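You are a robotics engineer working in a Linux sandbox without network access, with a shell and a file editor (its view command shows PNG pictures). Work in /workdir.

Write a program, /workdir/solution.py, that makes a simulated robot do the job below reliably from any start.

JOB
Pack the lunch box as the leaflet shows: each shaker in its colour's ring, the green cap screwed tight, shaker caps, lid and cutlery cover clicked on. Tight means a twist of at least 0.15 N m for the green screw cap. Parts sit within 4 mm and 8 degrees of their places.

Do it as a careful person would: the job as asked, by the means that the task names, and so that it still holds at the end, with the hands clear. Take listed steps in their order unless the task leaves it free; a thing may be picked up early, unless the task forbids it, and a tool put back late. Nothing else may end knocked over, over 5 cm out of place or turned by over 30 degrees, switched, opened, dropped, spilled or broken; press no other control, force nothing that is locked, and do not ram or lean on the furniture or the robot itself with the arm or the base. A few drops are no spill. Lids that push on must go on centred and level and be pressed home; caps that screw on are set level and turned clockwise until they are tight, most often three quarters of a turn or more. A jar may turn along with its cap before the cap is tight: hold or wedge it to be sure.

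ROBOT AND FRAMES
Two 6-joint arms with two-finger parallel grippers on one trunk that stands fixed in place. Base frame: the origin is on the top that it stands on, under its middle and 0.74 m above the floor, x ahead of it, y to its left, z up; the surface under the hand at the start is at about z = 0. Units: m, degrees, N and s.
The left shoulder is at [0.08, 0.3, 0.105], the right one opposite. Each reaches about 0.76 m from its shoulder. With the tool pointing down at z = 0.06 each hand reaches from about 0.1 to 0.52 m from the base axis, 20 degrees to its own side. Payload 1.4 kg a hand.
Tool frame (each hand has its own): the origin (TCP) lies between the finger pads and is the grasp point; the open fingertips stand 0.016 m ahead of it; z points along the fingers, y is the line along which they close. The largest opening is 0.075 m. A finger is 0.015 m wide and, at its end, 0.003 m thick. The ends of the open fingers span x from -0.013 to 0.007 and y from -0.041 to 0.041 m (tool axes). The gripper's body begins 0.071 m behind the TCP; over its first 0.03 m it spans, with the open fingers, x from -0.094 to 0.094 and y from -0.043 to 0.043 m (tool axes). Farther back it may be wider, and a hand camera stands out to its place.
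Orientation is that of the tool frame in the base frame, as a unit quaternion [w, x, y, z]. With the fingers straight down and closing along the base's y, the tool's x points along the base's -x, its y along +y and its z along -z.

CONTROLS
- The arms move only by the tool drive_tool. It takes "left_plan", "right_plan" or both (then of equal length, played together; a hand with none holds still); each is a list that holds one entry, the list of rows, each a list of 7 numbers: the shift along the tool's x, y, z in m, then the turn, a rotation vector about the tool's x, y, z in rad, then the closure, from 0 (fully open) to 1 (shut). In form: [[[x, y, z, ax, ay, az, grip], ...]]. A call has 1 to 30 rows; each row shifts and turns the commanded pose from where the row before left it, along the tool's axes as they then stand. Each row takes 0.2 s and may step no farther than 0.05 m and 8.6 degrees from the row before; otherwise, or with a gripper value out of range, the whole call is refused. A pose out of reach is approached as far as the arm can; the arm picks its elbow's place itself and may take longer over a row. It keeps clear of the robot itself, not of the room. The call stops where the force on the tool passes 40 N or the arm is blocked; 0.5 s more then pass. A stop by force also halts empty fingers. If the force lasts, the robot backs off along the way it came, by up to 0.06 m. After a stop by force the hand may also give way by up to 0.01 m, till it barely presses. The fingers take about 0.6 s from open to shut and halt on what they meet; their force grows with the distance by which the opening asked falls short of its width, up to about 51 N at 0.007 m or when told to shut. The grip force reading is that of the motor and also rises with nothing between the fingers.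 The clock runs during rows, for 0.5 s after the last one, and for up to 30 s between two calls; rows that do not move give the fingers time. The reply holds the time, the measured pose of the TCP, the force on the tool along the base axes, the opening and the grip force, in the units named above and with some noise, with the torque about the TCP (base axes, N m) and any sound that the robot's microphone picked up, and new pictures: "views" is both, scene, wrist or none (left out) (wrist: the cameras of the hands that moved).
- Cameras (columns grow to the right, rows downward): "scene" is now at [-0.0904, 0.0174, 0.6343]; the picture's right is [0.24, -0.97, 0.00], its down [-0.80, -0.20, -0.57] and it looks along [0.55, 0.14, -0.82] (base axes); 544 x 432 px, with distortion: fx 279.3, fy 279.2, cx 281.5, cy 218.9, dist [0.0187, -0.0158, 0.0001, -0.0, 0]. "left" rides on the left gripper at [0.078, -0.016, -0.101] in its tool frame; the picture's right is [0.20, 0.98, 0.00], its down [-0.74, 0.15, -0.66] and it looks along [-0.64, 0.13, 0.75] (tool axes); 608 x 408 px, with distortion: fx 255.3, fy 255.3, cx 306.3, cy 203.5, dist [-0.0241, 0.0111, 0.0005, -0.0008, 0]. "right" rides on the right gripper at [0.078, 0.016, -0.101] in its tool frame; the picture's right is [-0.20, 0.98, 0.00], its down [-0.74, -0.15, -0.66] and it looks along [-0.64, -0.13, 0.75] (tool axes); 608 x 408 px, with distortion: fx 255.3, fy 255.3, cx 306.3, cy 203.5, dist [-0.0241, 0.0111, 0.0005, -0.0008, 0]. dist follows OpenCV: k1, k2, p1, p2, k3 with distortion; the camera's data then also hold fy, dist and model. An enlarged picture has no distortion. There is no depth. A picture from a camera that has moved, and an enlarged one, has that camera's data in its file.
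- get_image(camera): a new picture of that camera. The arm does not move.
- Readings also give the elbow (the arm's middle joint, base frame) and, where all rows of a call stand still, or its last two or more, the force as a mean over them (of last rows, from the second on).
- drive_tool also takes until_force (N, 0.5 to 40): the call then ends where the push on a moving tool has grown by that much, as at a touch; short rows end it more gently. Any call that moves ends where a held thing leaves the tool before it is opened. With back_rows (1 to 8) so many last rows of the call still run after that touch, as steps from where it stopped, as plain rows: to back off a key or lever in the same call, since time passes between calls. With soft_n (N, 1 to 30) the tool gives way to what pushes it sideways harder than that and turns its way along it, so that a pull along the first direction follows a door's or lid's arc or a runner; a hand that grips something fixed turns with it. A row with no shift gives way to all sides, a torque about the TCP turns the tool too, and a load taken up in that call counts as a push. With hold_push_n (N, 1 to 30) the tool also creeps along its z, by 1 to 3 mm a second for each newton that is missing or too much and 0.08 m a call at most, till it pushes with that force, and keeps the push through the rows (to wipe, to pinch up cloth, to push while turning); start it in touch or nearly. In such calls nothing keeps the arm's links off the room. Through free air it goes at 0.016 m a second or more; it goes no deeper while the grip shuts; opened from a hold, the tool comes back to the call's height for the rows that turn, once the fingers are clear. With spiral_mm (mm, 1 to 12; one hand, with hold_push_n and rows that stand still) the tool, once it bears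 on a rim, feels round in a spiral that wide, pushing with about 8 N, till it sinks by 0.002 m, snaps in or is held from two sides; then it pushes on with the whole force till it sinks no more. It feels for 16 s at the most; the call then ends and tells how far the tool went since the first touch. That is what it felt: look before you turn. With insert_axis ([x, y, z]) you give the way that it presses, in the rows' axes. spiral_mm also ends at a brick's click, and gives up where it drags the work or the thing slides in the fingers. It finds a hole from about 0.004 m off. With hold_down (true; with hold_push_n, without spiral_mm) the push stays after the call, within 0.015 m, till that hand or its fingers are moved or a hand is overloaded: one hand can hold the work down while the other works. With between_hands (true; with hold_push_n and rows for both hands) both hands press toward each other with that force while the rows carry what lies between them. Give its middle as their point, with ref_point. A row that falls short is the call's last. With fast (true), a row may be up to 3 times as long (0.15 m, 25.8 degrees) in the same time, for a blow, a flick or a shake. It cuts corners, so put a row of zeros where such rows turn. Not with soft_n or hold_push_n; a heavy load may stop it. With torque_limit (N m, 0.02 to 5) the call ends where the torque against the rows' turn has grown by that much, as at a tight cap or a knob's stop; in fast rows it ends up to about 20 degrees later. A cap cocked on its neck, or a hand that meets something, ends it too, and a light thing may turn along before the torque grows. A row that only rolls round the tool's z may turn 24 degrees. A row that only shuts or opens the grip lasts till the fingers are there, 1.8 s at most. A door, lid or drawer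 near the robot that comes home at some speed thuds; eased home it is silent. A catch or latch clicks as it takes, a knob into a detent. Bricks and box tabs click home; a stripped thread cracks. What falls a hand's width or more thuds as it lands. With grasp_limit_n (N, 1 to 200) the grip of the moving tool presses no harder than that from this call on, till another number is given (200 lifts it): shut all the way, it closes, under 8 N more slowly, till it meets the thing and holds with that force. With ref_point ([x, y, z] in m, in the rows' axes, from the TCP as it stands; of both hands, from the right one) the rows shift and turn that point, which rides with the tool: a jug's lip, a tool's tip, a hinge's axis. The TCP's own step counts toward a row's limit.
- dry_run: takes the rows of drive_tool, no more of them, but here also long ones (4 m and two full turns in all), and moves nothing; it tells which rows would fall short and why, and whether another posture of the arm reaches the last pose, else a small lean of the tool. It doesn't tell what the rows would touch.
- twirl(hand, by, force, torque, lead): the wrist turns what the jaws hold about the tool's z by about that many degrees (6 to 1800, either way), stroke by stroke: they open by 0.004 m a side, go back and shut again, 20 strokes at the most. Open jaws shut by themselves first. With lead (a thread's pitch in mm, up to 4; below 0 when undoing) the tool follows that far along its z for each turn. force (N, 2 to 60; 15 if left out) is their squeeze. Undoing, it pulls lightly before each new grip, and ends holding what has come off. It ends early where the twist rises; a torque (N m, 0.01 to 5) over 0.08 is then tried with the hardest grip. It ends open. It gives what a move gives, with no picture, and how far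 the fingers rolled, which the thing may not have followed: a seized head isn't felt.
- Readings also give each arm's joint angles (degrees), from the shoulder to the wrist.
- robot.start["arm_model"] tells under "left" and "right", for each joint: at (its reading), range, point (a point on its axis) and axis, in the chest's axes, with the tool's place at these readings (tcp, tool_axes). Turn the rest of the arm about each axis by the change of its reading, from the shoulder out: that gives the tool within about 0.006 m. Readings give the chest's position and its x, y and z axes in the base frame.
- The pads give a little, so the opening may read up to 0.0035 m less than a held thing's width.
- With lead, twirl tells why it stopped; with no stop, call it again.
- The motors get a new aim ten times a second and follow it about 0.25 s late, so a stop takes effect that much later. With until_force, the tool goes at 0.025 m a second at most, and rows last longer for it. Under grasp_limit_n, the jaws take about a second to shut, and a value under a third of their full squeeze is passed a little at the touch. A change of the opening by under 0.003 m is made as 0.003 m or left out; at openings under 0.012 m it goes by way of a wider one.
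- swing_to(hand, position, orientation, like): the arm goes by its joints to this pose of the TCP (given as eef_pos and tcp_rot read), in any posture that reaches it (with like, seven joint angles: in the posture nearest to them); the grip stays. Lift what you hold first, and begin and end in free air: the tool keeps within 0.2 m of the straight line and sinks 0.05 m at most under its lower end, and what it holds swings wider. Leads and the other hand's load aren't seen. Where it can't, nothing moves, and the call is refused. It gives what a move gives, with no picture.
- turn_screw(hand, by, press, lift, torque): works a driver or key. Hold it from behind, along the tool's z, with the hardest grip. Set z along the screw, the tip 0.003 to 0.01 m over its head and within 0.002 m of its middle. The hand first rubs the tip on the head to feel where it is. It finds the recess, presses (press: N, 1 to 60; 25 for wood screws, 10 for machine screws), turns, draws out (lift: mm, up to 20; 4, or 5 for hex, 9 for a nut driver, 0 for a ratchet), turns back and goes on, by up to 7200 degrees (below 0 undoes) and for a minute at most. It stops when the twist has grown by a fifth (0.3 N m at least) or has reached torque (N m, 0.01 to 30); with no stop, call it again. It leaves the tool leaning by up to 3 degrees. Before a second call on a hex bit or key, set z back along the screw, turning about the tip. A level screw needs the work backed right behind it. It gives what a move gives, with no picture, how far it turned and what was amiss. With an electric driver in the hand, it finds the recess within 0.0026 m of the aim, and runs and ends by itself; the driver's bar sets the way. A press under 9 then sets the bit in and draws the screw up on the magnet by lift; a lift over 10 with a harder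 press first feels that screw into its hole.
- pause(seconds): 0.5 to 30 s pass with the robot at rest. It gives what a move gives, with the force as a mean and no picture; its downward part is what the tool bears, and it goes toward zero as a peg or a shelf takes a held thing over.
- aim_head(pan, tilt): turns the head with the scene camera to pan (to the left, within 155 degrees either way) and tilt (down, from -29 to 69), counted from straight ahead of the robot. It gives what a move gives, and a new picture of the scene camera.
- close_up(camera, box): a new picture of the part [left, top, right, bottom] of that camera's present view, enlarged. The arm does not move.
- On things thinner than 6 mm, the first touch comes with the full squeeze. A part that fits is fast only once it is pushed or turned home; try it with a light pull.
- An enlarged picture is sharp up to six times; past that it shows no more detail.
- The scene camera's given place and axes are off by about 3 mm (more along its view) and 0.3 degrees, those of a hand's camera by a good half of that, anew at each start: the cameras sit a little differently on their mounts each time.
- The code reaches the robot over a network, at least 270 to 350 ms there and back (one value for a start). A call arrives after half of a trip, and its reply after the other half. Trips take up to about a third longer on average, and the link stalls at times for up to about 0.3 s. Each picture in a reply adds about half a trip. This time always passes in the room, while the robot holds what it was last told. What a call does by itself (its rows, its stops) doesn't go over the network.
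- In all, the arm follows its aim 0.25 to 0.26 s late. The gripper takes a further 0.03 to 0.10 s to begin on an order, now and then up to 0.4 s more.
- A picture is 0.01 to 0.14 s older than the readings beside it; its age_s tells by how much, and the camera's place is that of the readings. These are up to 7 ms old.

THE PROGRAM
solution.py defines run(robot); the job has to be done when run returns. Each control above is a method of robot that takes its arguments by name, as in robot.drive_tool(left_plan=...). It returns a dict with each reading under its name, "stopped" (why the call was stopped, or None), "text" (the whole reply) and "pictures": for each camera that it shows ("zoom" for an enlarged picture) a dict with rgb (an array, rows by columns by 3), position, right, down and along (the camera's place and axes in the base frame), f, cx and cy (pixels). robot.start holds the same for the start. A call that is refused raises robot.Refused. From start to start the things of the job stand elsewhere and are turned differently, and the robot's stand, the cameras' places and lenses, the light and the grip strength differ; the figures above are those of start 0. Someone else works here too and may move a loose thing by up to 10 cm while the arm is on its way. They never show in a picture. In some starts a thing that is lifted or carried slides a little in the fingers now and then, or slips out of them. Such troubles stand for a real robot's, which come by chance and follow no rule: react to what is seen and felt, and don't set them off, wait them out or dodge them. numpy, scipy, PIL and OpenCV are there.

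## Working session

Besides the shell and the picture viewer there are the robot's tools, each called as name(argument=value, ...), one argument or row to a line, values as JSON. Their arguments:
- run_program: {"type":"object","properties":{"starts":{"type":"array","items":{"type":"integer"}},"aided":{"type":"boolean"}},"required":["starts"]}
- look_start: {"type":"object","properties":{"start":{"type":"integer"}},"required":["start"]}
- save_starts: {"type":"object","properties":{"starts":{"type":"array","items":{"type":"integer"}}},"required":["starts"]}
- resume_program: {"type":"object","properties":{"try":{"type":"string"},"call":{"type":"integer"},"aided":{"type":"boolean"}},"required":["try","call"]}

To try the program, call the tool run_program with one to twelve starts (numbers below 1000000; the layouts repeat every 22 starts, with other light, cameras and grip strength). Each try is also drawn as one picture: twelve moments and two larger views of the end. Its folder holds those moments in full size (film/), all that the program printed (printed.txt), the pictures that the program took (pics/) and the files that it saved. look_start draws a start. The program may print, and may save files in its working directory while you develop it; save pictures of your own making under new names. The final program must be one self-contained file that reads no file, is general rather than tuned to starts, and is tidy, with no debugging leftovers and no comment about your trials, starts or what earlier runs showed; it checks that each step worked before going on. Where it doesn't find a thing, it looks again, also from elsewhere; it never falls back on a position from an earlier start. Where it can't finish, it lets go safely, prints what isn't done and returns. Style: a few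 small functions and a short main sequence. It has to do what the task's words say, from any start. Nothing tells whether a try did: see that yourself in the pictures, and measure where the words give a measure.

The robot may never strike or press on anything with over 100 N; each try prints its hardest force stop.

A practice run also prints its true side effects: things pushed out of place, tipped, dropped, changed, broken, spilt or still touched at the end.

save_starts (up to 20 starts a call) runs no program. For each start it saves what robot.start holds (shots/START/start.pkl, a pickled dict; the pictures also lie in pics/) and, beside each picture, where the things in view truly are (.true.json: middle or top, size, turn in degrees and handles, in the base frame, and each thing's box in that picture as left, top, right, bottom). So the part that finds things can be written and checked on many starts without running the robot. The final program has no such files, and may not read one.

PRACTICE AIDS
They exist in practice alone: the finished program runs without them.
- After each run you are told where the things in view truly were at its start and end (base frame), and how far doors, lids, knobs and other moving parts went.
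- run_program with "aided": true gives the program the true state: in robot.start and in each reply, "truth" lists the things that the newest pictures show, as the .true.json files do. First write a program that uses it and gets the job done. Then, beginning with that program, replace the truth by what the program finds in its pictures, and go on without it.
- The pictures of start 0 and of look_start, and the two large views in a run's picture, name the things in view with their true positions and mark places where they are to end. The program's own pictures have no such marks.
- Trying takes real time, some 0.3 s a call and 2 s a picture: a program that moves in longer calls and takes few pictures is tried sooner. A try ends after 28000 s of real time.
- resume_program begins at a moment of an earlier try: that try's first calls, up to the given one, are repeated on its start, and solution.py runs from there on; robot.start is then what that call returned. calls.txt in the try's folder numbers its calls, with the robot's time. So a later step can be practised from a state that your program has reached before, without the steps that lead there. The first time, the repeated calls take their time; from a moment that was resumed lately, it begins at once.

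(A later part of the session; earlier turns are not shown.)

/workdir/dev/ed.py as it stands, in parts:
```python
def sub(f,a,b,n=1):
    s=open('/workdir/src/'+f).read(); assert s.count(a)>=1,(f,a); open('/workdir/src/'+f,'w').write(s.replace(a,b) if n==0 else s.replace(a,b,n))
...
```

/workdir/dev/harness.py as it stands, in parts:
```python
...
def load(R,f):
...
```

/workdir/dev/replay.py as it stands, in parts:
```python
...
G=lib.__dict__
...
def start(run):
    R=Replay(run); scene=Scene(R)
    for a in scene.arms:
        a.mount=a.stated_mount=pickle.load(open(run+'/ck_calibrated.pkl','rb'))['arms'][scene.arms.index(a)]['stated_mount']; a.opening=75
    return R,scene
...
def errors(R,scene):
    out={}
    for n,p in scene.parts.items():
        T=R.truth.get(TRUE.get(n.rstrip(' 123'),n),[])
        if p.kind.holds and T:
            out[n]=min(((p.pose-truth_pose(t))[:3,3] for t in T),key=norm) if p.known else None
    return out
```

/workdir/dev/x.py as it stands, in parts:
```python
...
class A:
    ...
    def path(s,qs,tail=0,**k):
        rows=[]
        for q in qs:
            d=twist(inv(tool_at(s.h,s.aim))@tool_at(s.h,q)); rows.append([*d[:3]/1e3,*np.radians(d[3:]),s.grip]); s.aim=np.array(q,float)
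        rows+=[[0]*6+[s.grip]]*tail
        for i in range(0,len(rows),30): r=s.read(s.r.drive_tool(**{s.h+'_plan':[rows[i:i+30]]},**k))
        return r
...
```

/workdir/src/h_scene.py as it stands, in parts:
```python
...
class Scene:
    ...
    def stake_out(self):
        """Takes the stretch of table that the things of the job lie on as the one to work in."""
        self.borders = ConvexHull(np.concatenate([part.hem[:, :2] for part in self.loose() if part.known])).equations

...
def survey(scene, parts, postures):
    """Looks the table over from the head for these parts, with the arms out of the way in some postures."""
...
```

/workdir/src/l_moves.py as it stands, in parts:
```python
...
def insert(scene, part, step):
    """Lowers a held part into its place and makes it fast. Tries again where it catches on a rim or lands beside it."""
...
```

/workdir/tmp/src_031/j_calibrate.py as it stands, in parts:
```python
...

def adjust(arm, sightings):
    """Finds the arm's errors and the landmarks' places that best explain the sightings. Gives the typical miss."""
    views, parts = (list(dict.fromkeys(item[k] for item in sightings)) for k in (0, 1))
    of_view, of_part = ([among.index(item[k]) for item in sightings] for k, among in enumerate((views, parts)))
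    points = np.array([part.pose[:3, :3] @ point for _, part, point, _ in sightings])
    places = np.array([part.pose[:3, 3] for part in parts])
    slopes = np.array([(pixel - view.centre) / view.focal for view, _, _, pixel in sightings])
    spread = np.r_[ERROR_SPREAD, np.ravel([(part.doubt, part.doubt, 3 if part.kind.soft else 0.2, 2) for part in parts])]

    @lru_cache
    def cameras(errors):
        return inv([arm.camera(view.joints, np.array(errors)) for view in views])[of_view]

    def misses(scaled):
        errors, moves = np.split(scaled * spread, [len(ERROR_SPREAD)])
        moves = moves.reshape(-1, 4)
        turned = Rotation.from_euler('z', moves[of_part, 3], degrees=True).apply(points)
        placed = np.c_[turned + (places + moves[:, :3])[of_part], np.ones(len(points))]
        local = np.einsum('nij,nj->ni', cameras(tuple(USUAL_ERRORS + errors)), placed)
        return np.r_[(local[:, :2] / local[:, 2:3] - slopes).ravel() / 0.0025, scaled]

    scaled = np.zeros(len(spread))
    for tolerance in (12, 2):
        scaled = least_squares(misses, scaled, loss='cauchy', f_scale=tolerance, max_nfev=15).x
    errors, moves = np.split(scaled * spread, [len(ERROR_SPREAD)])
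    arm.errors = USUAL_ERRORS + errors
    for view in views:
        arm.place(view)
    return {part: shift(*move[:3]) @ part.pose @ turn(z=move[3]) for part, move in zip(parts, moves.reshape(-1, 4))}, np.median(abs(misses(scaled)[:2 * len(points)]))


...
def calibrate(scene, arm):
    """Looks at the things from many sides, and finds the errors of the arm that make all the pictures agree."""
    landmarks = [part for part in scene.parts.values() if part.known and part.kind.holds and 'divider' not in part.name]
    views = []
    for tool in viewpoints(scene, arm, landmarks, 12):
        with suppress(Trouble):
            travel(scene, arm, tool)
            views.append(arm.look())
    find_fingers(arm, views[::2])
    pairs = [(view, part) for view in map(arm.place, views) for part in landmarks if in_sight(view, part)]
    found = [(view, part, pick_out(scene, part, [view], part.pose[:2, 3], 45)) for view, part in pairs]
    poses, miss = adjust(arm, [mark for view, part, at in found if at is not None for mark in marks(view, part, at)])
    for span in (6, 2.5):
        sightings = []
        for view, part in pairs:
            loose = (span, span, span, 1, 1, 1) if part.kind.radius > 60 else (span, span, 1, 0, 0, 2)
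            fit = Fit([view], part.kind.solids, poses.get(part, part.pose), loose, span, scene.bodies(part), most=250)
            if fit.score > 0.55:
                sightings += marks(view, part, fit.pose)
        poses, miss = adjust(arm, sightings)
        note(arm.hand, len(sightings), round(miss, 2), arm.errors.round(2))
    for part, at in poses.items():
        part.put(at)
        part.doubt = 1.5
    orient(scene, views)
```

```bash
cd /workdir; cat dev/harness.py dev/replay.py dev/wrapper.py dev/build.py dev/sh.sh dev/brief.py; cat tmp/r114.py tmp/margins.py; nproc; free -g; df -h /workdir
```

```text
"""Development wrapper: logs calls, saves fit overlays, pickles the scene at checkpoints."""
import sys,traceback,types
sys.path.insert(0,'/workdir/dev')
import lib
from lib import *
G=lib.__dict__
LOG=open('log.txt','w',buffering=1)
def log(*a): print(*a,file=LOG)
KNOWN={'time','chest position','chest axes','head pan, tilt',''}
class Rec:
    def __init__(s,robot): s.r=robot; s.Refused=robot.Refused; s.start=robot.start; s.n=0; s.truth={}; s.log=[]; s.t=0; s.kept=[]; s.lags=[]; s.see(robot.start)
    scene=None; cap=1400
    def keep(s,view,part,fit,guess=None):
        v=copy(view); v.__dict__={k:x for k,x in v.__dict__.items() if k not in('smooth','tint','screens')}; v._likeness={}
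        s.kept.append(dict(n=s.n,view=v,name=part.name,guess=fit.guess if guess is None else guess,hold=part.hold[1:],pose=fit.pose,tool=part.carrier.pose,hand=part.carrier.hand,parts={n:p.pose for n,p in s.scene.parts.items() if p.known},truth=dict(s.fresh)))
    def mark(s,scene,step):
        log('  TRUE',inbox(s,scene[step.part])); save(scene,step.part)
    def see(s,r):
        seen={}
        for t in r.get('truth') or []: seen.setdefault(t['name'],[]).append(t)
        s.truth.update(seen); s.fresh=seen
    def __getattr__(s,n):
        if n.startswith('__'): raise AttributeError(n)
        def f(**k):
            s.n+=1
            if s.n>s.cap: raise KeyboardInterrupt('cap')
            r=getattr(s.r,n)(**k); s.see(r); s.last=r; s.t=r.get('time',s.t)
            s.log.append((s.n,n,{a:b for a,b in k.items()},{a:b for a,b in r.items() if a not in('pictures',)}))
            if n=='drive_tool' and s.scene:
                for a in s.scene.arms:
                    if a.hand+'_plan' in k: s.lags.append((s.n,a.hand,a.joints.copy(),joints_for(a.hand,reading(r,a.hand)),a.aim.copy(),a.goal.copy(),a.sense.copy(),0,a.push,len(k[a.hand+'_plan'][0])))
            if r.get('stopped'): log('#%d STOP'%s.n,r['stopped'])
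            t=r.get('text','')
            for l in t.split('\n'):
                if l.split(':')[0] not in KNOWN and not l.startswith(('stops so far','stopped in','left_','right_','left joints','right joints')) and n in('drive_tool','swing_to'): log('#%d'%s.n,l[:200])
            return r
        return f
TRUE={'box':'lunch box','lid':'lunch box lid','cover':'cutlery cover','frittata':'frittata square','tomato':'orange tomato','pot':'dressing pot','green cap':'green screw cap','white cap':'white shaker cap','black cap':'black shaker cap','spoon':'travel spoon','fork':'travel fork'}
def true_of(R,part):
    n=part.name.rstrip(' 123'); T=[truth_pose(t) for t in R.truth.get(TRUE.get(n,n),[])]
    return min(T,key=lambda t:norm(t[:3,3]-part.pose[:3,3])) if T and part.known else None
def err(R,part,at=None):
    t=true_of(R,part); at=part.pose if at is None else at
    if t is None: return None
    return np.r_[at[:3,3]-t[:3,3],wrapped(heading(at[:,0])-heading(t[:,0]),part.kind.period) if part.kind.period else 0].round(1)
def save(scene,name):
    ix={id(a):a.hand for a in scene.arms}; ix.update({id(p):p.name for p in scene.parts.values()})
    d=dict(n=scene.robot.n,origin=getattr(scene,'origin',os.getcwd()),arms=[{k:v for k,v in a.__dict__.items() if k not in('robot','frame')} for a in scene.arms],
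      parts={n:dict({k:v for k,v in p.__dict__.items() if k not in('kind','carrier','hold')},carrier=ix.get(id(p.carrier))) for n,p in scene.parts.items()},
      scene={k:v for k,v in scene.__dict__.items() if k not in('robot','arms','parts')})
    pickle.dump(d,open('ck_%s.pkl'%name.replace(' ','_'),'wb')); log('== checkpoint',name,'call',scene.robot.n,'t',scene.robot.t,'cpu %.0f'%time.process_time())
def load(R,f):
    d=pickle.load(open(f,'rb')); scene=Scene.__new__(Scene); scene.robot=R; scene.arms=[]; scene.__dict__.update(d.get('scene',{})); scene.origin=d.get('origin',os.path.dirname(f))
    for a in d['arms']:
        arm=Arm.__new__(Arm); arm.__dict__.update(push=0,refused=[],heard=''); arm.__dict__.update(a); arm.robot=R; scene.arms.append(arm)
        if 'frame' not in a: arm.frame=View(R.r.get_image(camera=arm.hand)['pictures'][arm.hand] if hasattr(R,'r') else load_pic('/workdir/start0/pics/000_%s.png'%arm.hand))
        else: arm.frame=a['frame']
    scene.parts={n:Part(n,G['THINGS'][n]) for n in d['parts']}
    ix={a.hand:a for a in scene.arms}; ix.update(scene.parts)
    for n,p in d['parts'].items(): scene.parts[n].__dict__.update(p,carrier=ix.get(p['carrier']))
    if R is not None: R.n=d['n']; R.scene=scene
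    return scene
def main(fn):
    def run(robot):
        R=Rec(robot); G['print']=G['note']=log
        try: fn(R)
        except BaseException: traceback.print_exc(file=LOG); print(traceback.format_exc()[-600:])
        pickle.dump(R.log,open('log.pkl','wb')); pickle.dump(R.lags,open('lags.pkl','wb')); pickle.dump([dict(k,view=k['view'].__dict__) for k in R.kept],open('kept.pkl','wb')); import resource; print('calls',R.n,'t',R.t,'cpu %.0f'%time.process_time(),'MB',resource.getrusage(0).ru_maxrss//1000)
    return run
# ---- overlays of every fit made through refit
_refit=G['refit']; os.makedirs('fits',exist_ok=True)
def refit(scene,part,view,*a,**k):
    f=_refit(scene,part,view,*a,**k)
    if scene.robot is not None and getattr(f,'outlines',None):
        im=cv2.resize(view.rgb,None,fx=2,fy=2,interpolation=cv2.INTER_CUBIC); o=f.outlines[0]; P=view.pixels(carried(f.pose,o.points))*2+.5
        for p,c in zip(P,o.coloured): cv2.circle(im,(int(p[0]*16),int(p[1]*16)),14,(255,0,255) if c else (255,255,0),-1,cv2.LINE_AA,4)
        lo=np.maximum(P.min(0)-60,0).astype(int); hi=(P.max(0)+60).astype(int)
        refit.n+=1; cv2.imwrite('fits/%03d_%d_%s.jpg'%(scene.robot.n,refit.n%10,part.name.replace(' ','_')),im[lo[1]:hi[1],lo[0]:hi[0],::-1])
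    return f
refit.n=0; G['refit']=refit
def inbox(R,part,base='lunch box'):
    n=part.name.rstrip(' 123'); T=R.truth.get(TRUE.get(n,n),[]); b=R.truth.get(base)
    if not T or not b or not part.known: return None
    t=min(T,key=lambda t:norm(truth_pose(t)[:3,3]-part.pose[:3,3]))
    return '%s tilt %s top %.0f%s'%(twist(inv(truth_pose(b[0]))@truth_pose(t))[[0,1,2,5]].round(1),t['tilt'],1000*t['foot_top_z'][1],'' if t['name'] in R.fresh and base in R.fresh else ' stale')
def survey_errors(R,scene):
    E={n:err(R,p) if p.known else 'MISSING' for n,p in scene.parts.items() if p.kind.holds}
    G_=[e for e in E.values() if isinstance(e,np.ndarray)]
    if not G_: return [n for n,e in E.items() if isinstance(e,str)]
    m=np.median(G_,0)*(1,1,0,0)
    return m[:2],{n:e if isinstance(e,str) else (e-m).round() for n,e in E.items() if isinstance(e,str) or e is not None and abs(e-m).max()>4}
"""Replays survey and calibration from the saved pictures of a run."""
import sys; sys.path.insert(0,'/workdir/dev')
from lib import *
import lib
G=lib.__dict__
TRUE={'box':'lunch box','lid':'lunch box lid','cover':'cutlery cover','frittata':'frittata square','tomato':'orange tomato','pot':'dressing pot','green cap':'green screw cap','white cap':'white shaker cap','black cap':'black shaker cap','spoon':'travel spoon','fork':'travel fork'}
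class Replay:
    Refused=KeyError; n=0
    def __init__(s,run):
        s.run=run; s.L=pickle.load(open(run+'/log.pkl','rb')); s.start=dict(s.L[0][3],pictures={h:load_pic(f'{run}/pics/000_{h}.png') for h in('left','right')})
        s.files=sorted(glob.glob(run+'/pics/*.png'),key=lambda f:int(os.path.basename(f).split('_')[0]))[3:]
        s.calls=[c for c in s.L if c[1] in('get_image','close_up','aim_head')]; s.k=0
        s.truth={}
        for n,name,k,r in s.calls[:42][::-1]:
            seen={}
            for t in r.get('truth') or []: seen.setdefault(t['name'],[]).append(t)
            for name,T in seen.items():
                if len(T)>=len(s.truth.get(name,[])): s.truth[name]=T
    def pop(s,**k):
        f=s.files[s.k]; s.reply=s.calls[s.k][3]; s.n=s.calls[s.k][0]; s.k+=1
        return dict(s.reply,pictures={f[:-4].split('_')[-1]:load_pic(f)})
    get_image=close_up=aim_head=pop
def start(run):
    R=Replay(run); scene=Scene(R)
    for a in scene.arms:
        a.mount=a.stated_mount=pickle.load(open(run+'/ck_calibrated.pkl','rb'))['arms'][scene.arms.index(a)]['stated_mount']; a.opening=75
    return R,scene
def _stow(scene,arm,posture=TUCKED): arm.joints=arm.goal=posture
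G.update(stow=_stow,travel=lambda *a,**k:0,viewpoints=lambda s,a,l,c:[0]*c)
def errors(R,scene):
    out={}
    for n,p in scene.parts.items():
        T=R.truth.get(TRUE.get(n.rstrip(' 123'),n),[])
        if p.kind.holds and T:
            out[n]=min(((p.pose-truth_pose(t))[:3,3] for t in T),key=norm) if p.known else None
    return out
import sys; sys.path.insert(0,'/workdir/dev')
from harness import *
@main
def run(R):
    scene=R.scene=Scene(R)
    get_ready(scene); save(scene,'calibrated')
    R.aim_head(pan=heading(scene['box'].pose[:,3]-HEAD)*.6,tilt=55)
    log('survey',survey_errors(R,scene))
    work(scene); finish(scene)
"""Joins src into one self-contained solution.py without the development notes."""
import glob,re,sys
parts=[]
for f in sorted(glob.glob('/workdir/src/*.py')):
    parts.append(''.join(l for l in open(f) if not re.match(r'\s*(note\(|scene\.robot\.(keep|mark)\()',l)).strip('\n'))
s='\n\n\n'.join(parts)+'\n'; compile(s,'solution.py','exec')
assert not re.search(r'note\(|robot\.(last|n\b|keep|mark)|open\(',s)
open(sys.argv[1] if len(sys.argv)>1 else '/workdir/solution.py','w').write(s); print(len(s.splitlines()),'lines')
L () 
{ 
    awk "/--- $2/{c++} c>=1" runs/$1/log.txt | sed 's/  */ /g' | grep -v "blur\| at \[" | head -${3:-40} | cut -c1-160
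}
"""brief.py RUN [pattern]: one compact line a start; steps with nothing matching are shown by name only."""
import sys,re,glob
pat=sys.argv[2] if len(sys.argv)>2 else r'TROUBLE|Trouble|search|^#(?!\d+ heard: snap)|caught|Error|moved|room|draw|Not done|packed'
for d in sorted(glob.glob('/workdir/runs/%s*'%sys.argv[1])):
    print('=====',d.split('/')[-1],end=' '); head=''; name=''
    for l in open(d+'/log.txt'):
        l=re.sub(r'\s+',' ',l.strip()).replace('[ ','[').replace(' ]',']').replace('. ',' ').replace('.]',']').replace("'",'').replace('array','')
        if l.startswith('---'): name=l[4:l.index('#')].strip(); head='\n '+l[4:]+':'
        elif l.startswith('survey'): print(l[:400],end='')
        elif re.search(pat,l): print(head,(l.replace(' '+name,'') if name else l)[:150],end=';'); head=''
    print()
import sys; sys.path.insert(0,'dev')
from replay import *
R,sc=start('runs/033_start114')
_s=G['search']
def search(views,kind,*a):
    f=_s(views,kind,*a)
    if len(views)>3 and kind in(TOMATO,FRITTATA): print([(round(m,2),*at[:2,3].round()) for m,at in f[:6]])
    return f
G['search']=search
survey(sc,sc.parts.values(),[PARKED]); sc.stake_out(); sc['box'].period=180
show=lambda:print({n:e if e is None else e.round() for n,e in errors(R,sc).items()})
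show()
_a=G['adjust']
def adjust(arm,S):
    poses,miss=_a(arm,S); print(' n',len(S),'miss',round(miss,2),arm.errors.round(1))
    for p,at in poses.items():
        m=[norm(v.pixels(carried(at,pt))-px) for v,q,pt,px in S if q is p]; print('    ',p.name,(at-p.pose)[:3,3].round(1),np.round(m).astype(int))
    return poses,miss
for a in sc.arms:
    if a.hand=='right': G['adjust']=adjust
    calibrate(sc,a); show()
import sys; sys.path.insert(0,'dev')
from replay import *
_s=G['search']; _p=G['pick_out']; cur={}
def search(views,kind,*a):
    f=_s(views,kind,*a); p=cur.get('p')
    if p is not None and p.kind is kind and p.kind.holds:
        T=cur['R'].truth.get(TRUE.get(p.name.rstrip(' 123'),p.name),[])
        ok=[any(apart(at,truth_pose(t))<25 for t in T) for m,at in f]
        a=max([m for (m,_),o in zip(f,ok) if o],default=0); b=max([(m,*at[:2,3].round()) for (m,at),o in zip(f,ok) if not o],default=(0,))
        if T and (a<0.62 or b[0]>a-0.15 or b[0]>0.5): out.append('%s %.2f/%.2f%s'%(p.name,a,b[0],tuple(map(int,b[1:])) if b[0]>0.4 else ''))
    return f
def pick_out(scene,part,*a): cur['p']=part; return _p(scene,part,*a)
G.update(search=search,pick_out=pick_out)
for run in sys.argv[1:]:
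    R,sc=start(run); cur['R']=R; out=[]
    survey(sc,sc.parts.values(),[PARKED])
    print(run[-12:],'; '.join(out),[n for n,p in sc.parts.items() if not p.known],flush=True)
2
               total        used        free      shared  buff/cache   available
Mem:               3           0           3           0           0           3
Swap:              0           0           0
Filesystem      Size  Used Avail Use% Mounted on
/dev/vda        252G  4.6G   77G   6% /
```

```bash
cd /workdir; cat dev/lib.py; ls runs | tail -15; cat > tmp/cal_eval.py <<'E'
import sys; sys.path.insert(0,'dev')
from replay import *
import time
for run in sys.argv[1:]:
    t0=time.time()
    R,sc=start(run); cache='tmp/survey_%s.pkl'%run.split('/')[-1]
    if os.path.exists(cache):
        P,R.k=pickle.load(open(cache,'rb'))
        for n,at in P.items(): sc[n].put(at)
    else:
        survey(sc,sc.parts.values(),[PARKED]); pickle.dump(({n:p.pose for n,p in sc.parts.items() if p.known},R.k),open(cache,'wb'))
    sc.stake_out(); sc['box'].period=180
    out=[]
    for a in sc.arms:
        G['note']=lambda *x:out.append(x)
        calibrate(sc,a)
        E={n:e for n,e in errors(R,sc).items() if e is not None}
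        sure=[e for n,e in E.items() if sc[n].doubt<2]; m=np.median(sure,0)
        print(run[-3:],a.hand[0],out[-1][1:3],'med',m.round(1),'box',E['box'].round(1),'err',round(norm((a.errors-USUAL_ERRORS)/ERROR_SPREAD),1),{n:tuple(e.round().astype(int)) for n,e in E.items() if sc[n].doubt<2 and abs(e-m).max()>3.5},flush=True)
    print('   t',round(time.time()-t0))
E
(timeout 560 python3 tmp/cal_eval.py runs/033_start11[0-4] > tmp/cal_a.txt 2>&1 &  timeout 560 python3 tmp/cal_eval.py runs/033_start115 runs/033_start12* > tmp/cal_b.txt 2>&1; wait); sed 's/np.int64//g;s/np.float64//g' tmp/cal_a.txt tmp/cal_b.txt
```

```text
import glob,os
os.environ.setdefault('OMP_NUM_THREADS','1'); os.environ.setdefault('OPENBLAS_NUM_THREADS','1')
for _f in sorted(glob.glob('/workdir/src/*.py')): exec(compile(open(_f).read(),_f,'exec'))
note=print
import pickle,time,json
from mont import mont,plot
np.set_printoptions(precision=2,suppress=True,linewidth=170)
def draw(view,items,s=2,crop=None):
    im=cv2.resize(view.rgb,None,fx=s,fy=s,interpolation=cv2.INTER_CUBIC); allp=[]
    for k,(solids,at) in enumerate(items):
        o=Outline(view,solids,at,[it for j,it in enumerate(items) if j!=k],most=900)
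        for p,c in zip(view.pixels(carried(at,o.points)),o.coloured):
            cv2.circle(im,(int((p[0]*s+(s-1)/2)*16),int((p[1]*s+(s-1)/2)*16)),14,(255,0,255) if c else (255,255,0),-1,cv2.LINE_AA,4); allp.append(p*s)
    if crop and allp:
        lo=np.maximum(np.min(allp,0)-crop,0).astype(int); hi=(np.max(allp,0)+crop).astype(int); im=im[lo[1]:hi[1],lo[0]:hi[0]]
    return im
def truth_pose(t): return pose(np.r_[1000*np.array(t['centre'][:2]),1000*t['foot_top_z'][0]],(0,0,t['yaw']))
def reading(r,h):
    q=r[h+'_tcp_rot']; return pose(1000*np.array(r[h+'_eef_pos']),Rotation.from_quat([q[1],q[2],q[3],q[0]]).as_rotvec(degrees=True))
def load_pic(f):
    p=json.load(open(f[:-4]+'.json')); p['rgb']=cv2.imread(f)[:,:,::-1].copy(); return p
def ortho(views,z=10,x=(-150,750),y=(-650,1000),s=2):
    X,Y=np.meshgrid(np.arange(x[1],x[0],-s),np.arange(y[1],y[0],-s),indexing='ij'); P=np.stack([X,Y,np.full(X.shape,z)],-1)
    out=np.zeros(X.shape+(3,),np.uint8); best=np.zeros(X.shape)
    for v in views:
        uv=v.pixels(P); w=np.minimum(uv,v.size-uv).min(-1); im=cv2.remap(v.rgb,*np.float32(uv).transpose(2,0,1),cv2.INTER_LINEAR)
        m=w>best; out[m]=im[m]; best[m]=w[m]
    return out
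031_start94
031_start95
031_start96
031_start97
032_start124
033_start110
033_start111
033_start112
033_start113
033_start114
033_start115
033_start120
033_start121
033_start123
033_start129
110 l (61, (0.54)) med [-0.   1.1  0. ] box [0.6 1.1 0. ] err 3.9 {'ice pack': ((6), (-2), (0)), 'tomato 3': ((1), (1), (-5)), 'black cap': ((1), (-4), (0)), 'spoon': ((0), (5), (0))}
110 r (78, (0.52)) med [ 0.2 -0.2 -0.1] box [-0.1  0.1  0.2] err 3.4 {'frittata 2': ((1), (-1), (-5)), 'tomato 1': ((1), (-1), (-4)), 'tomato 2': ((2), (0), (-5)), 'spoon': ((0), (5), (0))}
   t 19
111 l (86, (0.49)) med [ 0.6  0.1 -0. ] box [-0.4  1.1  0.1] err 3.2 {'pot': ((-6), (-3), (0)), 'green cap': ((-1), (-5), (0)), 'spoon': ((1), (3), (-4)), 'fork': ((1), (4), (-4))}
111 r (79, (0.36)) med [ 0.4 -0.3  0. ] box [-1.  -0.4  0.1] err 3.1 {'pot': ((-5), (0), (0)), 'spoon': ((1), (3), (-4)), 'fork': ((1), (4), (-4))}
   t 19
112 l (69, (0.37)) med [ 0.  -0.2  0. ] box [-1.9 -0.4  0. ] err 1.7 {'cover': ((-7), (3), (0)), 'frittata 2': ((1), (-1), (-4))}
112 r (81, (0.41)) med [ 0.2 -0.5 -0.1] box [0.5 0.3 0.1] err 2.1 {'cover': ((-7), (3), (0))}
   t 18
113 l (95, (0.46)) med [ 0.5 -0.5 -0. ] box [1.7 1.1 0.1] err 1.6 {'lid': ((1), (0), (4))}
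113 r (75, (0.31)) med [ 0.4 -0.7 -0. ] box [1.7 1.1 0.1] err 4.8 {'lid': ((1), (0), (4))}
   t 20
114 l (86, (0.62)) med [-0.1  5.4  0. ] box [-3.   5.4  4.8] err 2.4 {'box': ((-3), (5), (5)), 'ice pack': ((3), (-8), (0)), 'frittata 2': ((9), (-5), (3)), 'tomato 2': ((2), (-3), (1)), 'pepper shaker': ((5), (-23), (0))}
114 r (75, (0.55)) med [ 0.8 -2.4  0.1] box [ 1.5 -3.9  4.6] err 4.7 {'box': ((2), (-4), (5)), 'lid': ((-2), (6), (0)), 'frittata 2': ((8), (0), (0)), 'tomato 1': ((-1), (3), (11)), 'tomato 3': ((-211), (268), (4)), 'pot': ((0), (3), (0)), 'salt shaker': ((0), (-9), (0)), 'pepper shaker': ((4), (-6), (0)), 'white cap': ((6), (-8), (0)), 'spoon': ((0), (6), (-2)), 'fork': ((0), (6), (-1))}
   t 18
115 l (110, (0.49)) med [ 0.2 -1.  -0. ] box [-0.7 -0.9  0.1] err 3.9 {'ice pack': ((0), (-7), (0)), 'spoon': ((1), (0), (-5)), 'fork': ((0), (0), (-4))}
115 r (96, (0.54)) med [ 0.1 -1.5 -0.4] box [-1.6 -1.7  0.1] err 2.7 {'spoon': ((4), (1), (-5))}
   t 21
120 l (102, (0.46)) med [2.7 4.3 0.1] box [1.5 3.3 0. ] err 3.0 {'tomato 3': ((8), (8), (-6)), 'green cap': ((2), (0), (0)), 'white cap': ((3), (1), (0))}
120 r (81, (0.42)) med [ 3.   3.8 -0. ] box [ 1.8  3.4 -0. ] err 3.0 {}
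   t 20
121 l (96, (0.53)) med [7.5 1.1 0. ] box [8.8 0.7 1.3] err 3.4 {'ice pack': ((3), (-1), (0)), 'frittata 2': ((8), (2), (4)), 'pot': ((7), (-4), (0)), 'green cap': ((4), (-6), (0)), 'white cap': ((7), (-4), (0))}
121 r (68, (0.42)) med [ 7.3  0.6 -0.1] box [8.6 1.4 1.6] err 3.4 {}
   t 20
123 l (93, (0.44)) med [-0.6 -1.1 -0. ] box [-0.1 -1.8  2.1] err 2.0 {'ice pack': ((-5), (-2), (0))}
123 r (94, (0.46)) med [-0.4 -1.  -0.1] box [-1.2 -2.2  2. ] err 3.5 {'ice pack': ((-7), (-3), (0))}
   t 21
129 l (105, (0.57)) med [ 3.2 -1.4 -0. ] box [ 3.9 -0.6 -0.2] err 3.5 {'cover': ((3), (-5), (0)), 'spoon': ((3), (0), (-6)), 'fork': ((4), (0), (-5))}
129 r (77, (0.4)) med [ 3.1 -1.4 -0.1] box [ 2.9 -1.4 -0.1] err 2.6 {'cover': ((3), (-5), (0)), 'spoon': ((3), (0), (-6)), 'fork': ((4), (0), (-5))}
   t 19
```

```bash
cd /workdir; cp -r src tmp/src_033; cat dev/ed.py; python3 - <<'E'
import sys; sys.path.insert(0,'dev')
from ed import *
f='src/j_calibrate.py'
sub(f,'''def adjust(arm, sightings):''','''def damped(miss, tolerance):
    """A miss that counts for less and less beyond a tolerance."""
    return np.sign(miss) * tolerance * np.sqrt(np.log1p((miss / tolerance) ** 2))


def adjust(arm, sightings):''')
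sub(f,'''    def misses(scaled):
''','''    def misses(scaled, tolerance):
''')
sub(f,'''        return np.r_[(local[:, :2] / local[:, 2:3] - slopes).ravel() / 0.0025, scaled]
''','''        seen = damped((local[:, :2] / local[:, 2:3] - slopes).ravel() / 0.0025, tolerance)
        return np.r_[seen, np.where(sideways, damped(scaled, tolerance), scaled)]
''')
sub(f,'''
    @lru_cache
''','''    sideways = np.r_[np.zeros(len(ERROR_SPREAD)), (1, 1, 0, 1) * len(parts)] > 0

    @lru_cache
''')
sub(f,'''least_squares(misses, scaled, loss='cauchy', f_scale=tolerance, max_nfev=15).x''','''least_squares(misses, scaled, args=(tolerance,), max_nfev=20).x''')
sub(f,'''np.median(abs(misses(scaled)[:2 * len(points)]))''','''np.median(abs(misses(scaled, 12)[:2 * len(points)]))''')
sub(f,'''        part.put(at)
        part.doubt = 1.5
''','''        part.put(at)
        part.doubt = 1.5 if len({view for view, seen, _, _ in sightings if seen is part}) > 2 else max(part.doubt, 4)
''')
E
run(){ (timeout 560 python3 tmp/cal_eval.py runs/033_start11[0-4] runs/032_start124x > tmp/cal_a.txt 2>&1 &  timeout 560 python3 tmp/cal_eval.py runs/033_start115 runs/033_start12* > tmp/cal_b.txt 2>&1; wait); sed 's/np.int64//g;s/np.float64//g;s/[()]//g' tmp/cal_a.txt tmp/cal_b.txt | grep "^1"; }; run
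```

```text
def sub(f,a,b,n=1):
    s=open('/workdir/src/'+f).read(); assert s.count(a)>=1,(f,a); open('/workdir/src/'+f,'w').write(s.replace(a,b) if n==0 else s.replace(a,b,n))
def between(f,a,b,new):
    s=open('/workdir/src/'+f).read(); i=s.index(a); j=s.index(b,i) if b else len(s); open('/workdir/src/'+f,'w').write(s[:i]+new+s[j:])
110 l 61, 0.54 med [-0.   1.1  0. ] box [0.6 1.1 0. ] err 3.9 {'ice pack': 6, -2, 0, 'tomato 3': 1, 1, -5, 'black cap': 1, -4, 0, 'spoon': 0, 5, 0}
110 r 78, 0.52 med [ 0.2 -0.2 -0.1] box [-0.1  0.1  0.2] err 3.4 {'frittata 2': 1, -1, -5, 'tomato 1': 1, -1, -4, 'tomato 2': 2, 0, -5, 'spoon': 0, 5, 0}
111 l 86, 0.49 med [ 0.6  0.1 -0. ] box [-0.4  1.1  0.1] err 3.2 {'pot': -6, -3, 0, 'green cap': -1, -5, 0, 'spoon': 1, 3, -4, 'fork': 1, 4, -4}
111 r 79, 0.36 med [ 0.4 -0.3  0. ] box [-1.  -0.4  0.1] err 3.1 {'pot': -5, 0, 0, 'spoon': 1, 3, -4, 'fork': 1, 4, -4}
112 l 69, 0.37 med [ 0.  -0.2  0. ] box [-1.9 -0.4  0. ] err 1.7 {'cover': -7, 3, 0, 'frittata 2': 1, -1, -4}
112 r 81, 0.41 med [ 0.2 -0.5 -0.1] box [0.5 0.3 0.1] err 2.1 {'cover': -7, 3, 0}
113 l 95, 0.46 med [ 0.5 -0.5 -0. ] box [1.7 1.1 0.1] err 1.6 {'lid': 1, 0, 4}
113 r 75, 0.31 med [ 0.4 -0.7 -0. ] box [1.7 1.1 0.1] err 4.8 {'lid': 1, 0, 4}
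114 l 86, 0.62 med [-0.1  5.4  0. ] box [-3.   5.4  4.8] err 2.4 {'box': -3, 5, 5, 'ice pack': 3, -8, 0, 'frittata 2': 9, -5, 3, 'tomato 2': 2, -3, 1, 'pepper shaker': 5, -23, 0}
114 r 75, 0.55 med [ 0.8 -2.4  0.1] box [ 1.5 -3.9  4.6] err 4.7 {'box': 2, -4, 5, 'lid': -2, 6, 0, 'frittata 2': 8, 0, 0, 'tomato 1': -1, 3, 11, 'tomato 3': -211, 268, 4, 'pot': 0, 3, 0, 'salt shaker': 0, -9, 0, 'pepper shaker': 4, -6, 0, 'white cap': 6, -8, 0, 'spoon': 0, 6, -2, 'fork': 0, 6, -1}
115 l 110, 0.49 med [ 0.2 -1.  -0. ] box [-0.7 -0.9  0.1] err 3.9 {'ice pack': 0, -7, 0, 'spoon': 1, 0, -5, 'fork': 0, 0, -4}
115 r 96, 0.54 med [ 0.1 -1.5 -0.4] box [-1.6 -1.7  0.1] err 2.7 {'spoon': 4, 1, -5}
120 l 102, 0.46 med [2.7 4.3 0.1] box [1.5 3.3 0. ] err 3.0 {'tomato 3': 8, 8, -6, 'green cap': 2, 0, 0, 'white cap': 3, 1, 0}
120 r 81, 0.42 med [ 3.   3.8 -0. ] box [ 1.8  3.4 -0. ] err 3.0 {}
121 l 96, 0.53 med [7.5 1.1 0. ] box [8.8 0.7 1.3] err 3.4 {'ice pack': 3, -1, 0, 'frittata 2': 8, 2, 4, 'pot': 7, -4, 0, 'green cap': 4, -6, 0, 'white cap': 7, -4, 0}
121 r 68, 0.42 med [ 7.3  0.6 -0.1] box [8.6 1.4 1.6] err 3.4 {}
123 l 93, 0.44 med [-0.6 -1.1 -0. ] box [-0.1 -1.8  2.1] err 2.0 {'ice pack': -5, -2, 0}
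123 r 94, 0.46 med [-0.4 -1.  -0.1] box [-1.2 -2.2  2. ] err 3.5 {'ice pack': -7, -3, 0}
129 l 105, 0.57 med [ 3.2 -1.4 -0. ] box [ 3.9 -0.6 -0.2] err 3.5 {'cover': 3, -5, 0, 'spoon': 3, 0, -6, 'fork': 4, 0, -5}
129 r 77, 0.4 med [ 3.1 -1.4 -0.1] box [ 2.9 -1.4 -0.1] err 2.6 {'cover': 3, -5, 0, 'spoon': 3, 0, -6, 'fork': 4, 0, -5}Traceback (most recent call last):
  File "<stdin>", line 4, in <module>
  File "/workdir/dev/ed.py", line 2, in sub
    s=open('/workdir/src/'+f).read(); assert s.count(a)>=1,(f,a); open('/workdir/src/'+f,'w').write(s.replace(a,b) if n==0 else s.replace(a,b,n))
      ~~~~^^^^^^^^^^^^^^^^^^^
FileNotFoundError: [Errno 2] No such file or directory: '/workdir/src/src/j_calibrate.py'
```

```bash
cd /workdir; python3 - <<'E'
import sys; sys.path.insert(0,'dev')
from ed import *
f='j_calibrate.py'
sub(f,'''def adjust(arm, sightings):''','''def damped(miss, tolerance):
    """A miss that counts for less and less beyond a tolerance."""
    return np.sign(miss) * tolerance * np.sqrt(np.log1p((miss / tolerance) ** 2))


def adjust(arm, sightings):''')
sub(f,'''    def misses(scaled):
''','''    def misses(scaled, tolerance):
''')
sub(f,'''        return np.r_[(local[:, :2] / local[:, 2:3] - slopes).ravel() / 0.0025, scaled]
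''','''        seen = damped((local[:, :2] / local[:, 2:3] - slopes).ravel() / 0.0025, tolerance)
        return np.r_[seen, np.where(sideways, damped(scaled, tolerance), scaled)]
''')
sub(f,'''
    @lru_cache
''','''    sideways = np.r_[np.zeros(len(ERROR_SPREAD)), (1, 1, 0, 1) * len(parts)] > 0

    @lru_cache
''')
sub(f,'''least_squares(misses, scaled, loss='cauchy', f_scale=tolerance, max_nfev=15).x''','''least_squares(misses, scaled, args=(tolerance,), max_nfev=20).x''')
sub(f,'''np.median(abs(misses(scaled)[:2 * len(points)]))''','''np.median(abs(misses(scaled, 12)[:2 * len(points)]))''')
sub(f,'''        part.put(at)
        part.doubt = 1.5
''','''        part.put(at)
        part.doubt = 1.5 if len({view for view, seen, _, _ in sightings if seen is part}) > 2 else max(part.doubt, 4)
''')
E
cat > tmp/runcal.sh <<'E'
(timeout 560 python3 tmp/cal_eval.py runs/033_start11[0-4] > tmp/cal_a.txt 2>&1 &  timeout 560 python3 tmp/cal_eval.py runs/033_start115 runs/033_start12* > tmp/cal_b.txt 2>&1; wait); sed 's/np.int64//g;s/np.float64//g;s/[()]//g' tmp/cal_a.txt tmp/cal_b.txt | grep -v "^   t"
E
bash tmp/runcal.sh
```

```text
110 l 65, 0.56 med [0.6 1.1 0. ] box [0.7 1.1 0.1] err 3.5 {}
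110 r 78, 0.54 med [ 0.7  0.6 -0.2] box [-0.6  0.7  0.3] err 3.3 {'frittata 2': 1, 0, -5, 'tomato 1': 1, 0, -4, 'tomato 2': 2, 1, -5}
111 l 86, 0.66 med [0.  0.8 0.2] box [-0.1  1.1  0.1] err 3.9 {}
111 r 80, 0.39 med [-0.   0.4 -0. ] box [-1.3  0.1  0.1] err 3.0 {}
112 l 68, 0.48 med [ 0.5 -1.   0.4] box [-2.7 -1.7  0.1] err 2.0 {}
112 r 80, 0.43 med [ 0.7 -0.6  0. ] box [1.5 0.9 0.1] err 2.1 {}
113 l 95, 0.56 med [ 0.3 -1.  -0.2] box [1.9 0.6 0. ] err 1.7 {'lid': -3, 5, 0}
113 r 75, 0.36 med [ 0.5 -1.  -0.1] box [1.9 0.6 0. ] err 3.8 {'lid': -3, 5, 0}
114 l 87, 0.57 med [-0.5  6.   0. ] box [-0.3  3.8  0.4] err 3.0 {}
114 r 80, 0.71 med [-0.1  2.9  0. ] box [-0.1  2.9  0.3] err 3.5 {}
115 l 110, 0.62 med [-0.1 -0.6  0.2] box [-0.5 -0.3  0.4] err 3.3 {}
115 r 94, 0.56 med [ 0.1 -0.8  0.1] box [-0.6 -0.7  0.6] err 2.7 {}
120 l 102, 0.49 med [2.6 4.7 0. ] box [1.7 3.6 0. ] err 2.9 {'white cap': 3, 0, 0}
120 r 79, 0.42 med [ 3.1  3.5 -0. ] box [ 2.1  3.2 -0. ] err 3.1 {}
121 l 94, 0.58 med [7.8 0.9 0.4] box [8.9 0.3 0.4] err 3.1 {'green cap': 4, -6, 0}
121 r 68, 0.41 med [ 7.1  0.8 -0.1] box [8.6 1.6 0.6] err 3.5 {}
123 l 93, 0.53 med [-0.4 -1.1 -0.2] box [ 0.2 -2.   0.3] err 2.0 {'frittata 2': -1, -1, -4}
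123 r 93, 0.49 med [-0.5 -1.1 -0.2] box [-0.6 -1.1  0.4] err 3.5 {'ice pack': -7, -3, 0}
129 l 109, 0.72 med [3.2 0.  0.1] box [4.6 0.1 0.2] err 3.8 {'frittata 2': 3, -1, 4, 'tomato 1': 3, 0, 7, 'tomato 2': 2, 0, 6, 'black cap': 6, -5, 0}
129 r 76, 0.37 med [ 3.1 -0.9  0. ] box [ 2.6 -0.9  0.2] err 2.3 {}
```

```bash
cd /workdir; python3 - <<'E'
import sys; sys.path.insert(0,'dev')
from ed import *
f='j_calibrate.py'
sub(f,'''        part.doubt = 1.5 if len({view for view, seen, _, _ in sightings if seen is part}) > 2 else max(part.doubt, 4)
''','''        if len({view for view, seen, _, _ in sightings if seen is part}) > 2:
            part.doubt = 1.5
''')
E
for d in runs/0[23]*; do [ -f $d/log.txt ] && awk -v d=$d '/^---/{s=$0} /left the tool|slipped out|thud/{print d, s, substr($0,1,110)}' $d/log.txt; done | sed 's/runs.//;s/_start/ /' | grep -v "frittata.*left the tool" | cut -c1-170 | tail -90
```

```text
024 24 --- cover # 585 #624 STOP stopped in row 10 (left hand): the held thing left the tool; the commanded pose is now the measured 
024 24 --- cover # 585 TROUBLE the left arm was stopped: stopped in row 10 (left hand): the held thing left the tool; the commanded p
024 33 --- tomato 2 # 242 #251 STOP stopped in row 2 (right hand): the held thing left the tool; the commanded pose is now the measured 
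024 33 --- tomato 2 # 242 TROUBLE the right arm was stopped: stopped in row 2 (right hand): the held thing left the tool; the commanded 
024 48 --- lid # 557 #573 STOP stopped in row 5 (left hand): the held thing left the tool; the commanded pose is now the measured o
024 48 --- lid # 557 TROUBLE the left arm was stopped: stopped in row 5 (left hand): the held thing left the tool; the commanded po
025 15 --- tomato 3 # 316 #328 STOP stopped in row 3 (left hand): the held thing left the tool; the commanded pose is now the measured o
025 15 --- tomato 3 # 316 TROUBLE the left arm was stopped: stopped in row 3 (left hand): the held thing left the tool; the commanded po
025 15 --- tomato 3 # 329 #339 STOP stopped in row 3 (left hand): the held thing left the tool; the commanded pose is now the measured o
025 15 --- tomato 3 # 329 TROUBLE the left arm was stopped: stopped in row 3 (left hand): the held thing left the tool; the commanded po
025 17 --- tomato 3 # 266 #275 STOP stopped in row 3 (left hand): the held thing left the tool; the commanded pose is now the measured o
025 17 --- tomato 3 # 266 TROUBLE the left arm was stopped: stopped in row 3 (left hand): the held thing left the tool; the commanded po
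025 17 --- tomato 3 # 276 #283 STOP stopped in row 3 (left hand): the held thing left the tool; the commanded pose is now the measured o
025 17 --- tomato 3 # 276 TROUBLE the left arm was stopped: stopped in row 3 (left hand): the held thing left the tool; the commanded po
025 52 --- tomato 2 # 1007 #1015 STOP stopped in row 3 (right hand): the held thing left the tool; the commanded pose is now the measured
025 52 --- tomato 2 # 1007 TROUBLE the right arm was stopped: stopped in row 3 (right hand): the held thing left the tool; the commanded 
025 79 --- tomato 2 # 493 #500 STOP stopped in row 3 (left hand): the held thing left the tool; the commanded pose is now the measured o
025 79 --- tomato 2 # 493 TROUBLE the left arm was stopped: stopped in row 3 (left hand): the held thing left the tool; the commanded po
025 79 --- tomato 2 # 501 #508 STOP stopped in row 2 (left hand): the held thing left the tool; the commanded pose is now the measured o
025 79 --- tomato 2 # 501 TROUBLE the left arm was stopped: stopped in row 2 (left hand): the held thing left the tool; the commanded po
025 79 --- tomato 2 # 509 #516 STOP stopped in row 3 (left hand): the held thing left the tool; the commanded pose is now the measured o
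025 79 --- tomato 2 # 509 TROUBLE the left arm was stopped: stopped in row 3 (left hand): the held thing left the tool; the commanded po
027 101 --- ice pack # 582 Trouble: the ice pack has slipped out
028 70 --- tomato 3 # 317 #325 STOP stopped in row 3 (right hand): the held thing left the tool; the commanded pose is now the measured 
028 71 --- lid # 602 #624 STOP stopped in row 6 (left hand): the held thing left the tool; the commanded pose is now the measured o
028 71 --- lid # 602 Trouble: the left arm was stopped: stopped in row 6 (left hand): the held thing left the tool; the commanded p
028 76 --- frittata 1 # 192 Trouble: the frittata 1 has slipped out
031 102 --- tomato 3 # 329 #342 STOP stopped in row 3 (left hand): the held thing left the tool; the commanded pose is now the measured o
033 111 --- tomato 1 # 299 #311 STOP stopped in row 3 (left hand): the held thing left the tool; the commanded pose is now the measured o
033 112 --- ice pack # 276 #289 STOP stopped in row 7 (left hand): the held thing left the tool; the commanded pose is now the measured o
033 112 --- ice pack # 276 Trouble: the left arm was stopped: stopped in row 7 (left hand): the held thing left the tool; the commanded p
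033 112 --- pot # 524 #538 STOP stopped in row 8 (left hand): the held thing left the tool; the commanded pose is now the measured o
033 112 --- pot # 524 Trouble: the left arm was stopped: stopped in row 8 (left hand): the held thing left the tool; the commanded p
033 114 --- long divider # 86 #100 STOP stopped in row 7 (right hand): the held thing left the tool; the commanded pose is now the measured 
033 114 --- long divider # 86 Trouble: the right arm was stopped: stopped in row 7 (right hand): the held thing left the tool; the commanded
033 123 --- lid # 651 #683 STOP stopped in row 8 (left hand): the held thing left the tool; the commanded pose is now the measured o
033 123 --- lid # 651 Trouble: the left arm was stopped: stopped in row 8 (left hand): the held thing left the tool; the commanded p
033 123 --- cover # 944 #993 STOP stopped in row 6 (left hand): the held thing left the tool; the commanded pose is now the measured o
033 123 --- cover # 944 Trouble: the left arm was stopped: stopped in row 6 (left hand): the held thing left the tool; the commanded p
033 129 --- lid # 670 #698 STOP stopped in row 9 (left hand): the held thing left the tool; the commanded pose is now the measured o
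033 129 --- lid # 670 Trouble: the left arm was stopped: stopped in row 9 (left hand): the held thing left the tool; the commanded p
```

```bash
cd /workdir; source dev/sh.sh; L 033_start112 pot 30; ls runs/033_start112 runs/033_start112/film
```

```text
--- pot # 524
plan pot 1.9 ('left', 0.0) None 0.0 1.9
 locate pot 0.93 321 [ 2. -0.7 1.4 0. 0. 0. ]
 locate pot 0.95 356 [-0.1 0.8 1.5 -0. 0. 0. ]
 settle 0 1.2 [ 0.4 -0.1 1.5]
 grasp pot [ 0.7 -0. 2.9 -0.1 0.1 0. ] opening 39.6 40 9.7
#538 STOP stopped in row 8 (left hand): the held thing left the tool; the commanded pose is now the measured one

Trouble: the left arm was stopped: stopped in row 8 (left hand): the held thing left the tool; the commanded pose is now the measured one
--- pot # 539

Trouble: not found: pot
--- pot # 634

Trouble: not found: pot
--- pot # 727

Trouble: not found: pot
--- pot # 820

Trouble: not found: pot
--- pot # 913

Trouble: not found: pot
--- pot # 1006

Trouble: not found: pot
--- pot # 1099

Trouble: not found: pot
runs/033_start112:
calls.txt
ck_calibrated.pkl
ck_frittata_1.pkl
ck_frittata_2.pkl
ck_ice_pack.pkl
ck_long_divider.pkl
ck_pepper_shaker.pkl
ck_salt_shaker.pkl
ck_short_divider.pkl
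ck_tomato_1.pkl
ck_tomato_2.pkl
ck_tomato_3.pkl
film
film.png
fits
kept.pkl
lags.pkl
log.pkl
log.txt
pics
printed.txt
solution.py

runs/033_start112/film:
00_0s.png
01_1619s.png
02_2036s.png
03_2270s.png
04_2453s.png
05_2491s.png
06_2677s.png
07_2703s.png
08_2874s.png
09_2886s.png
10_2911s.png
11_3073s.png
```

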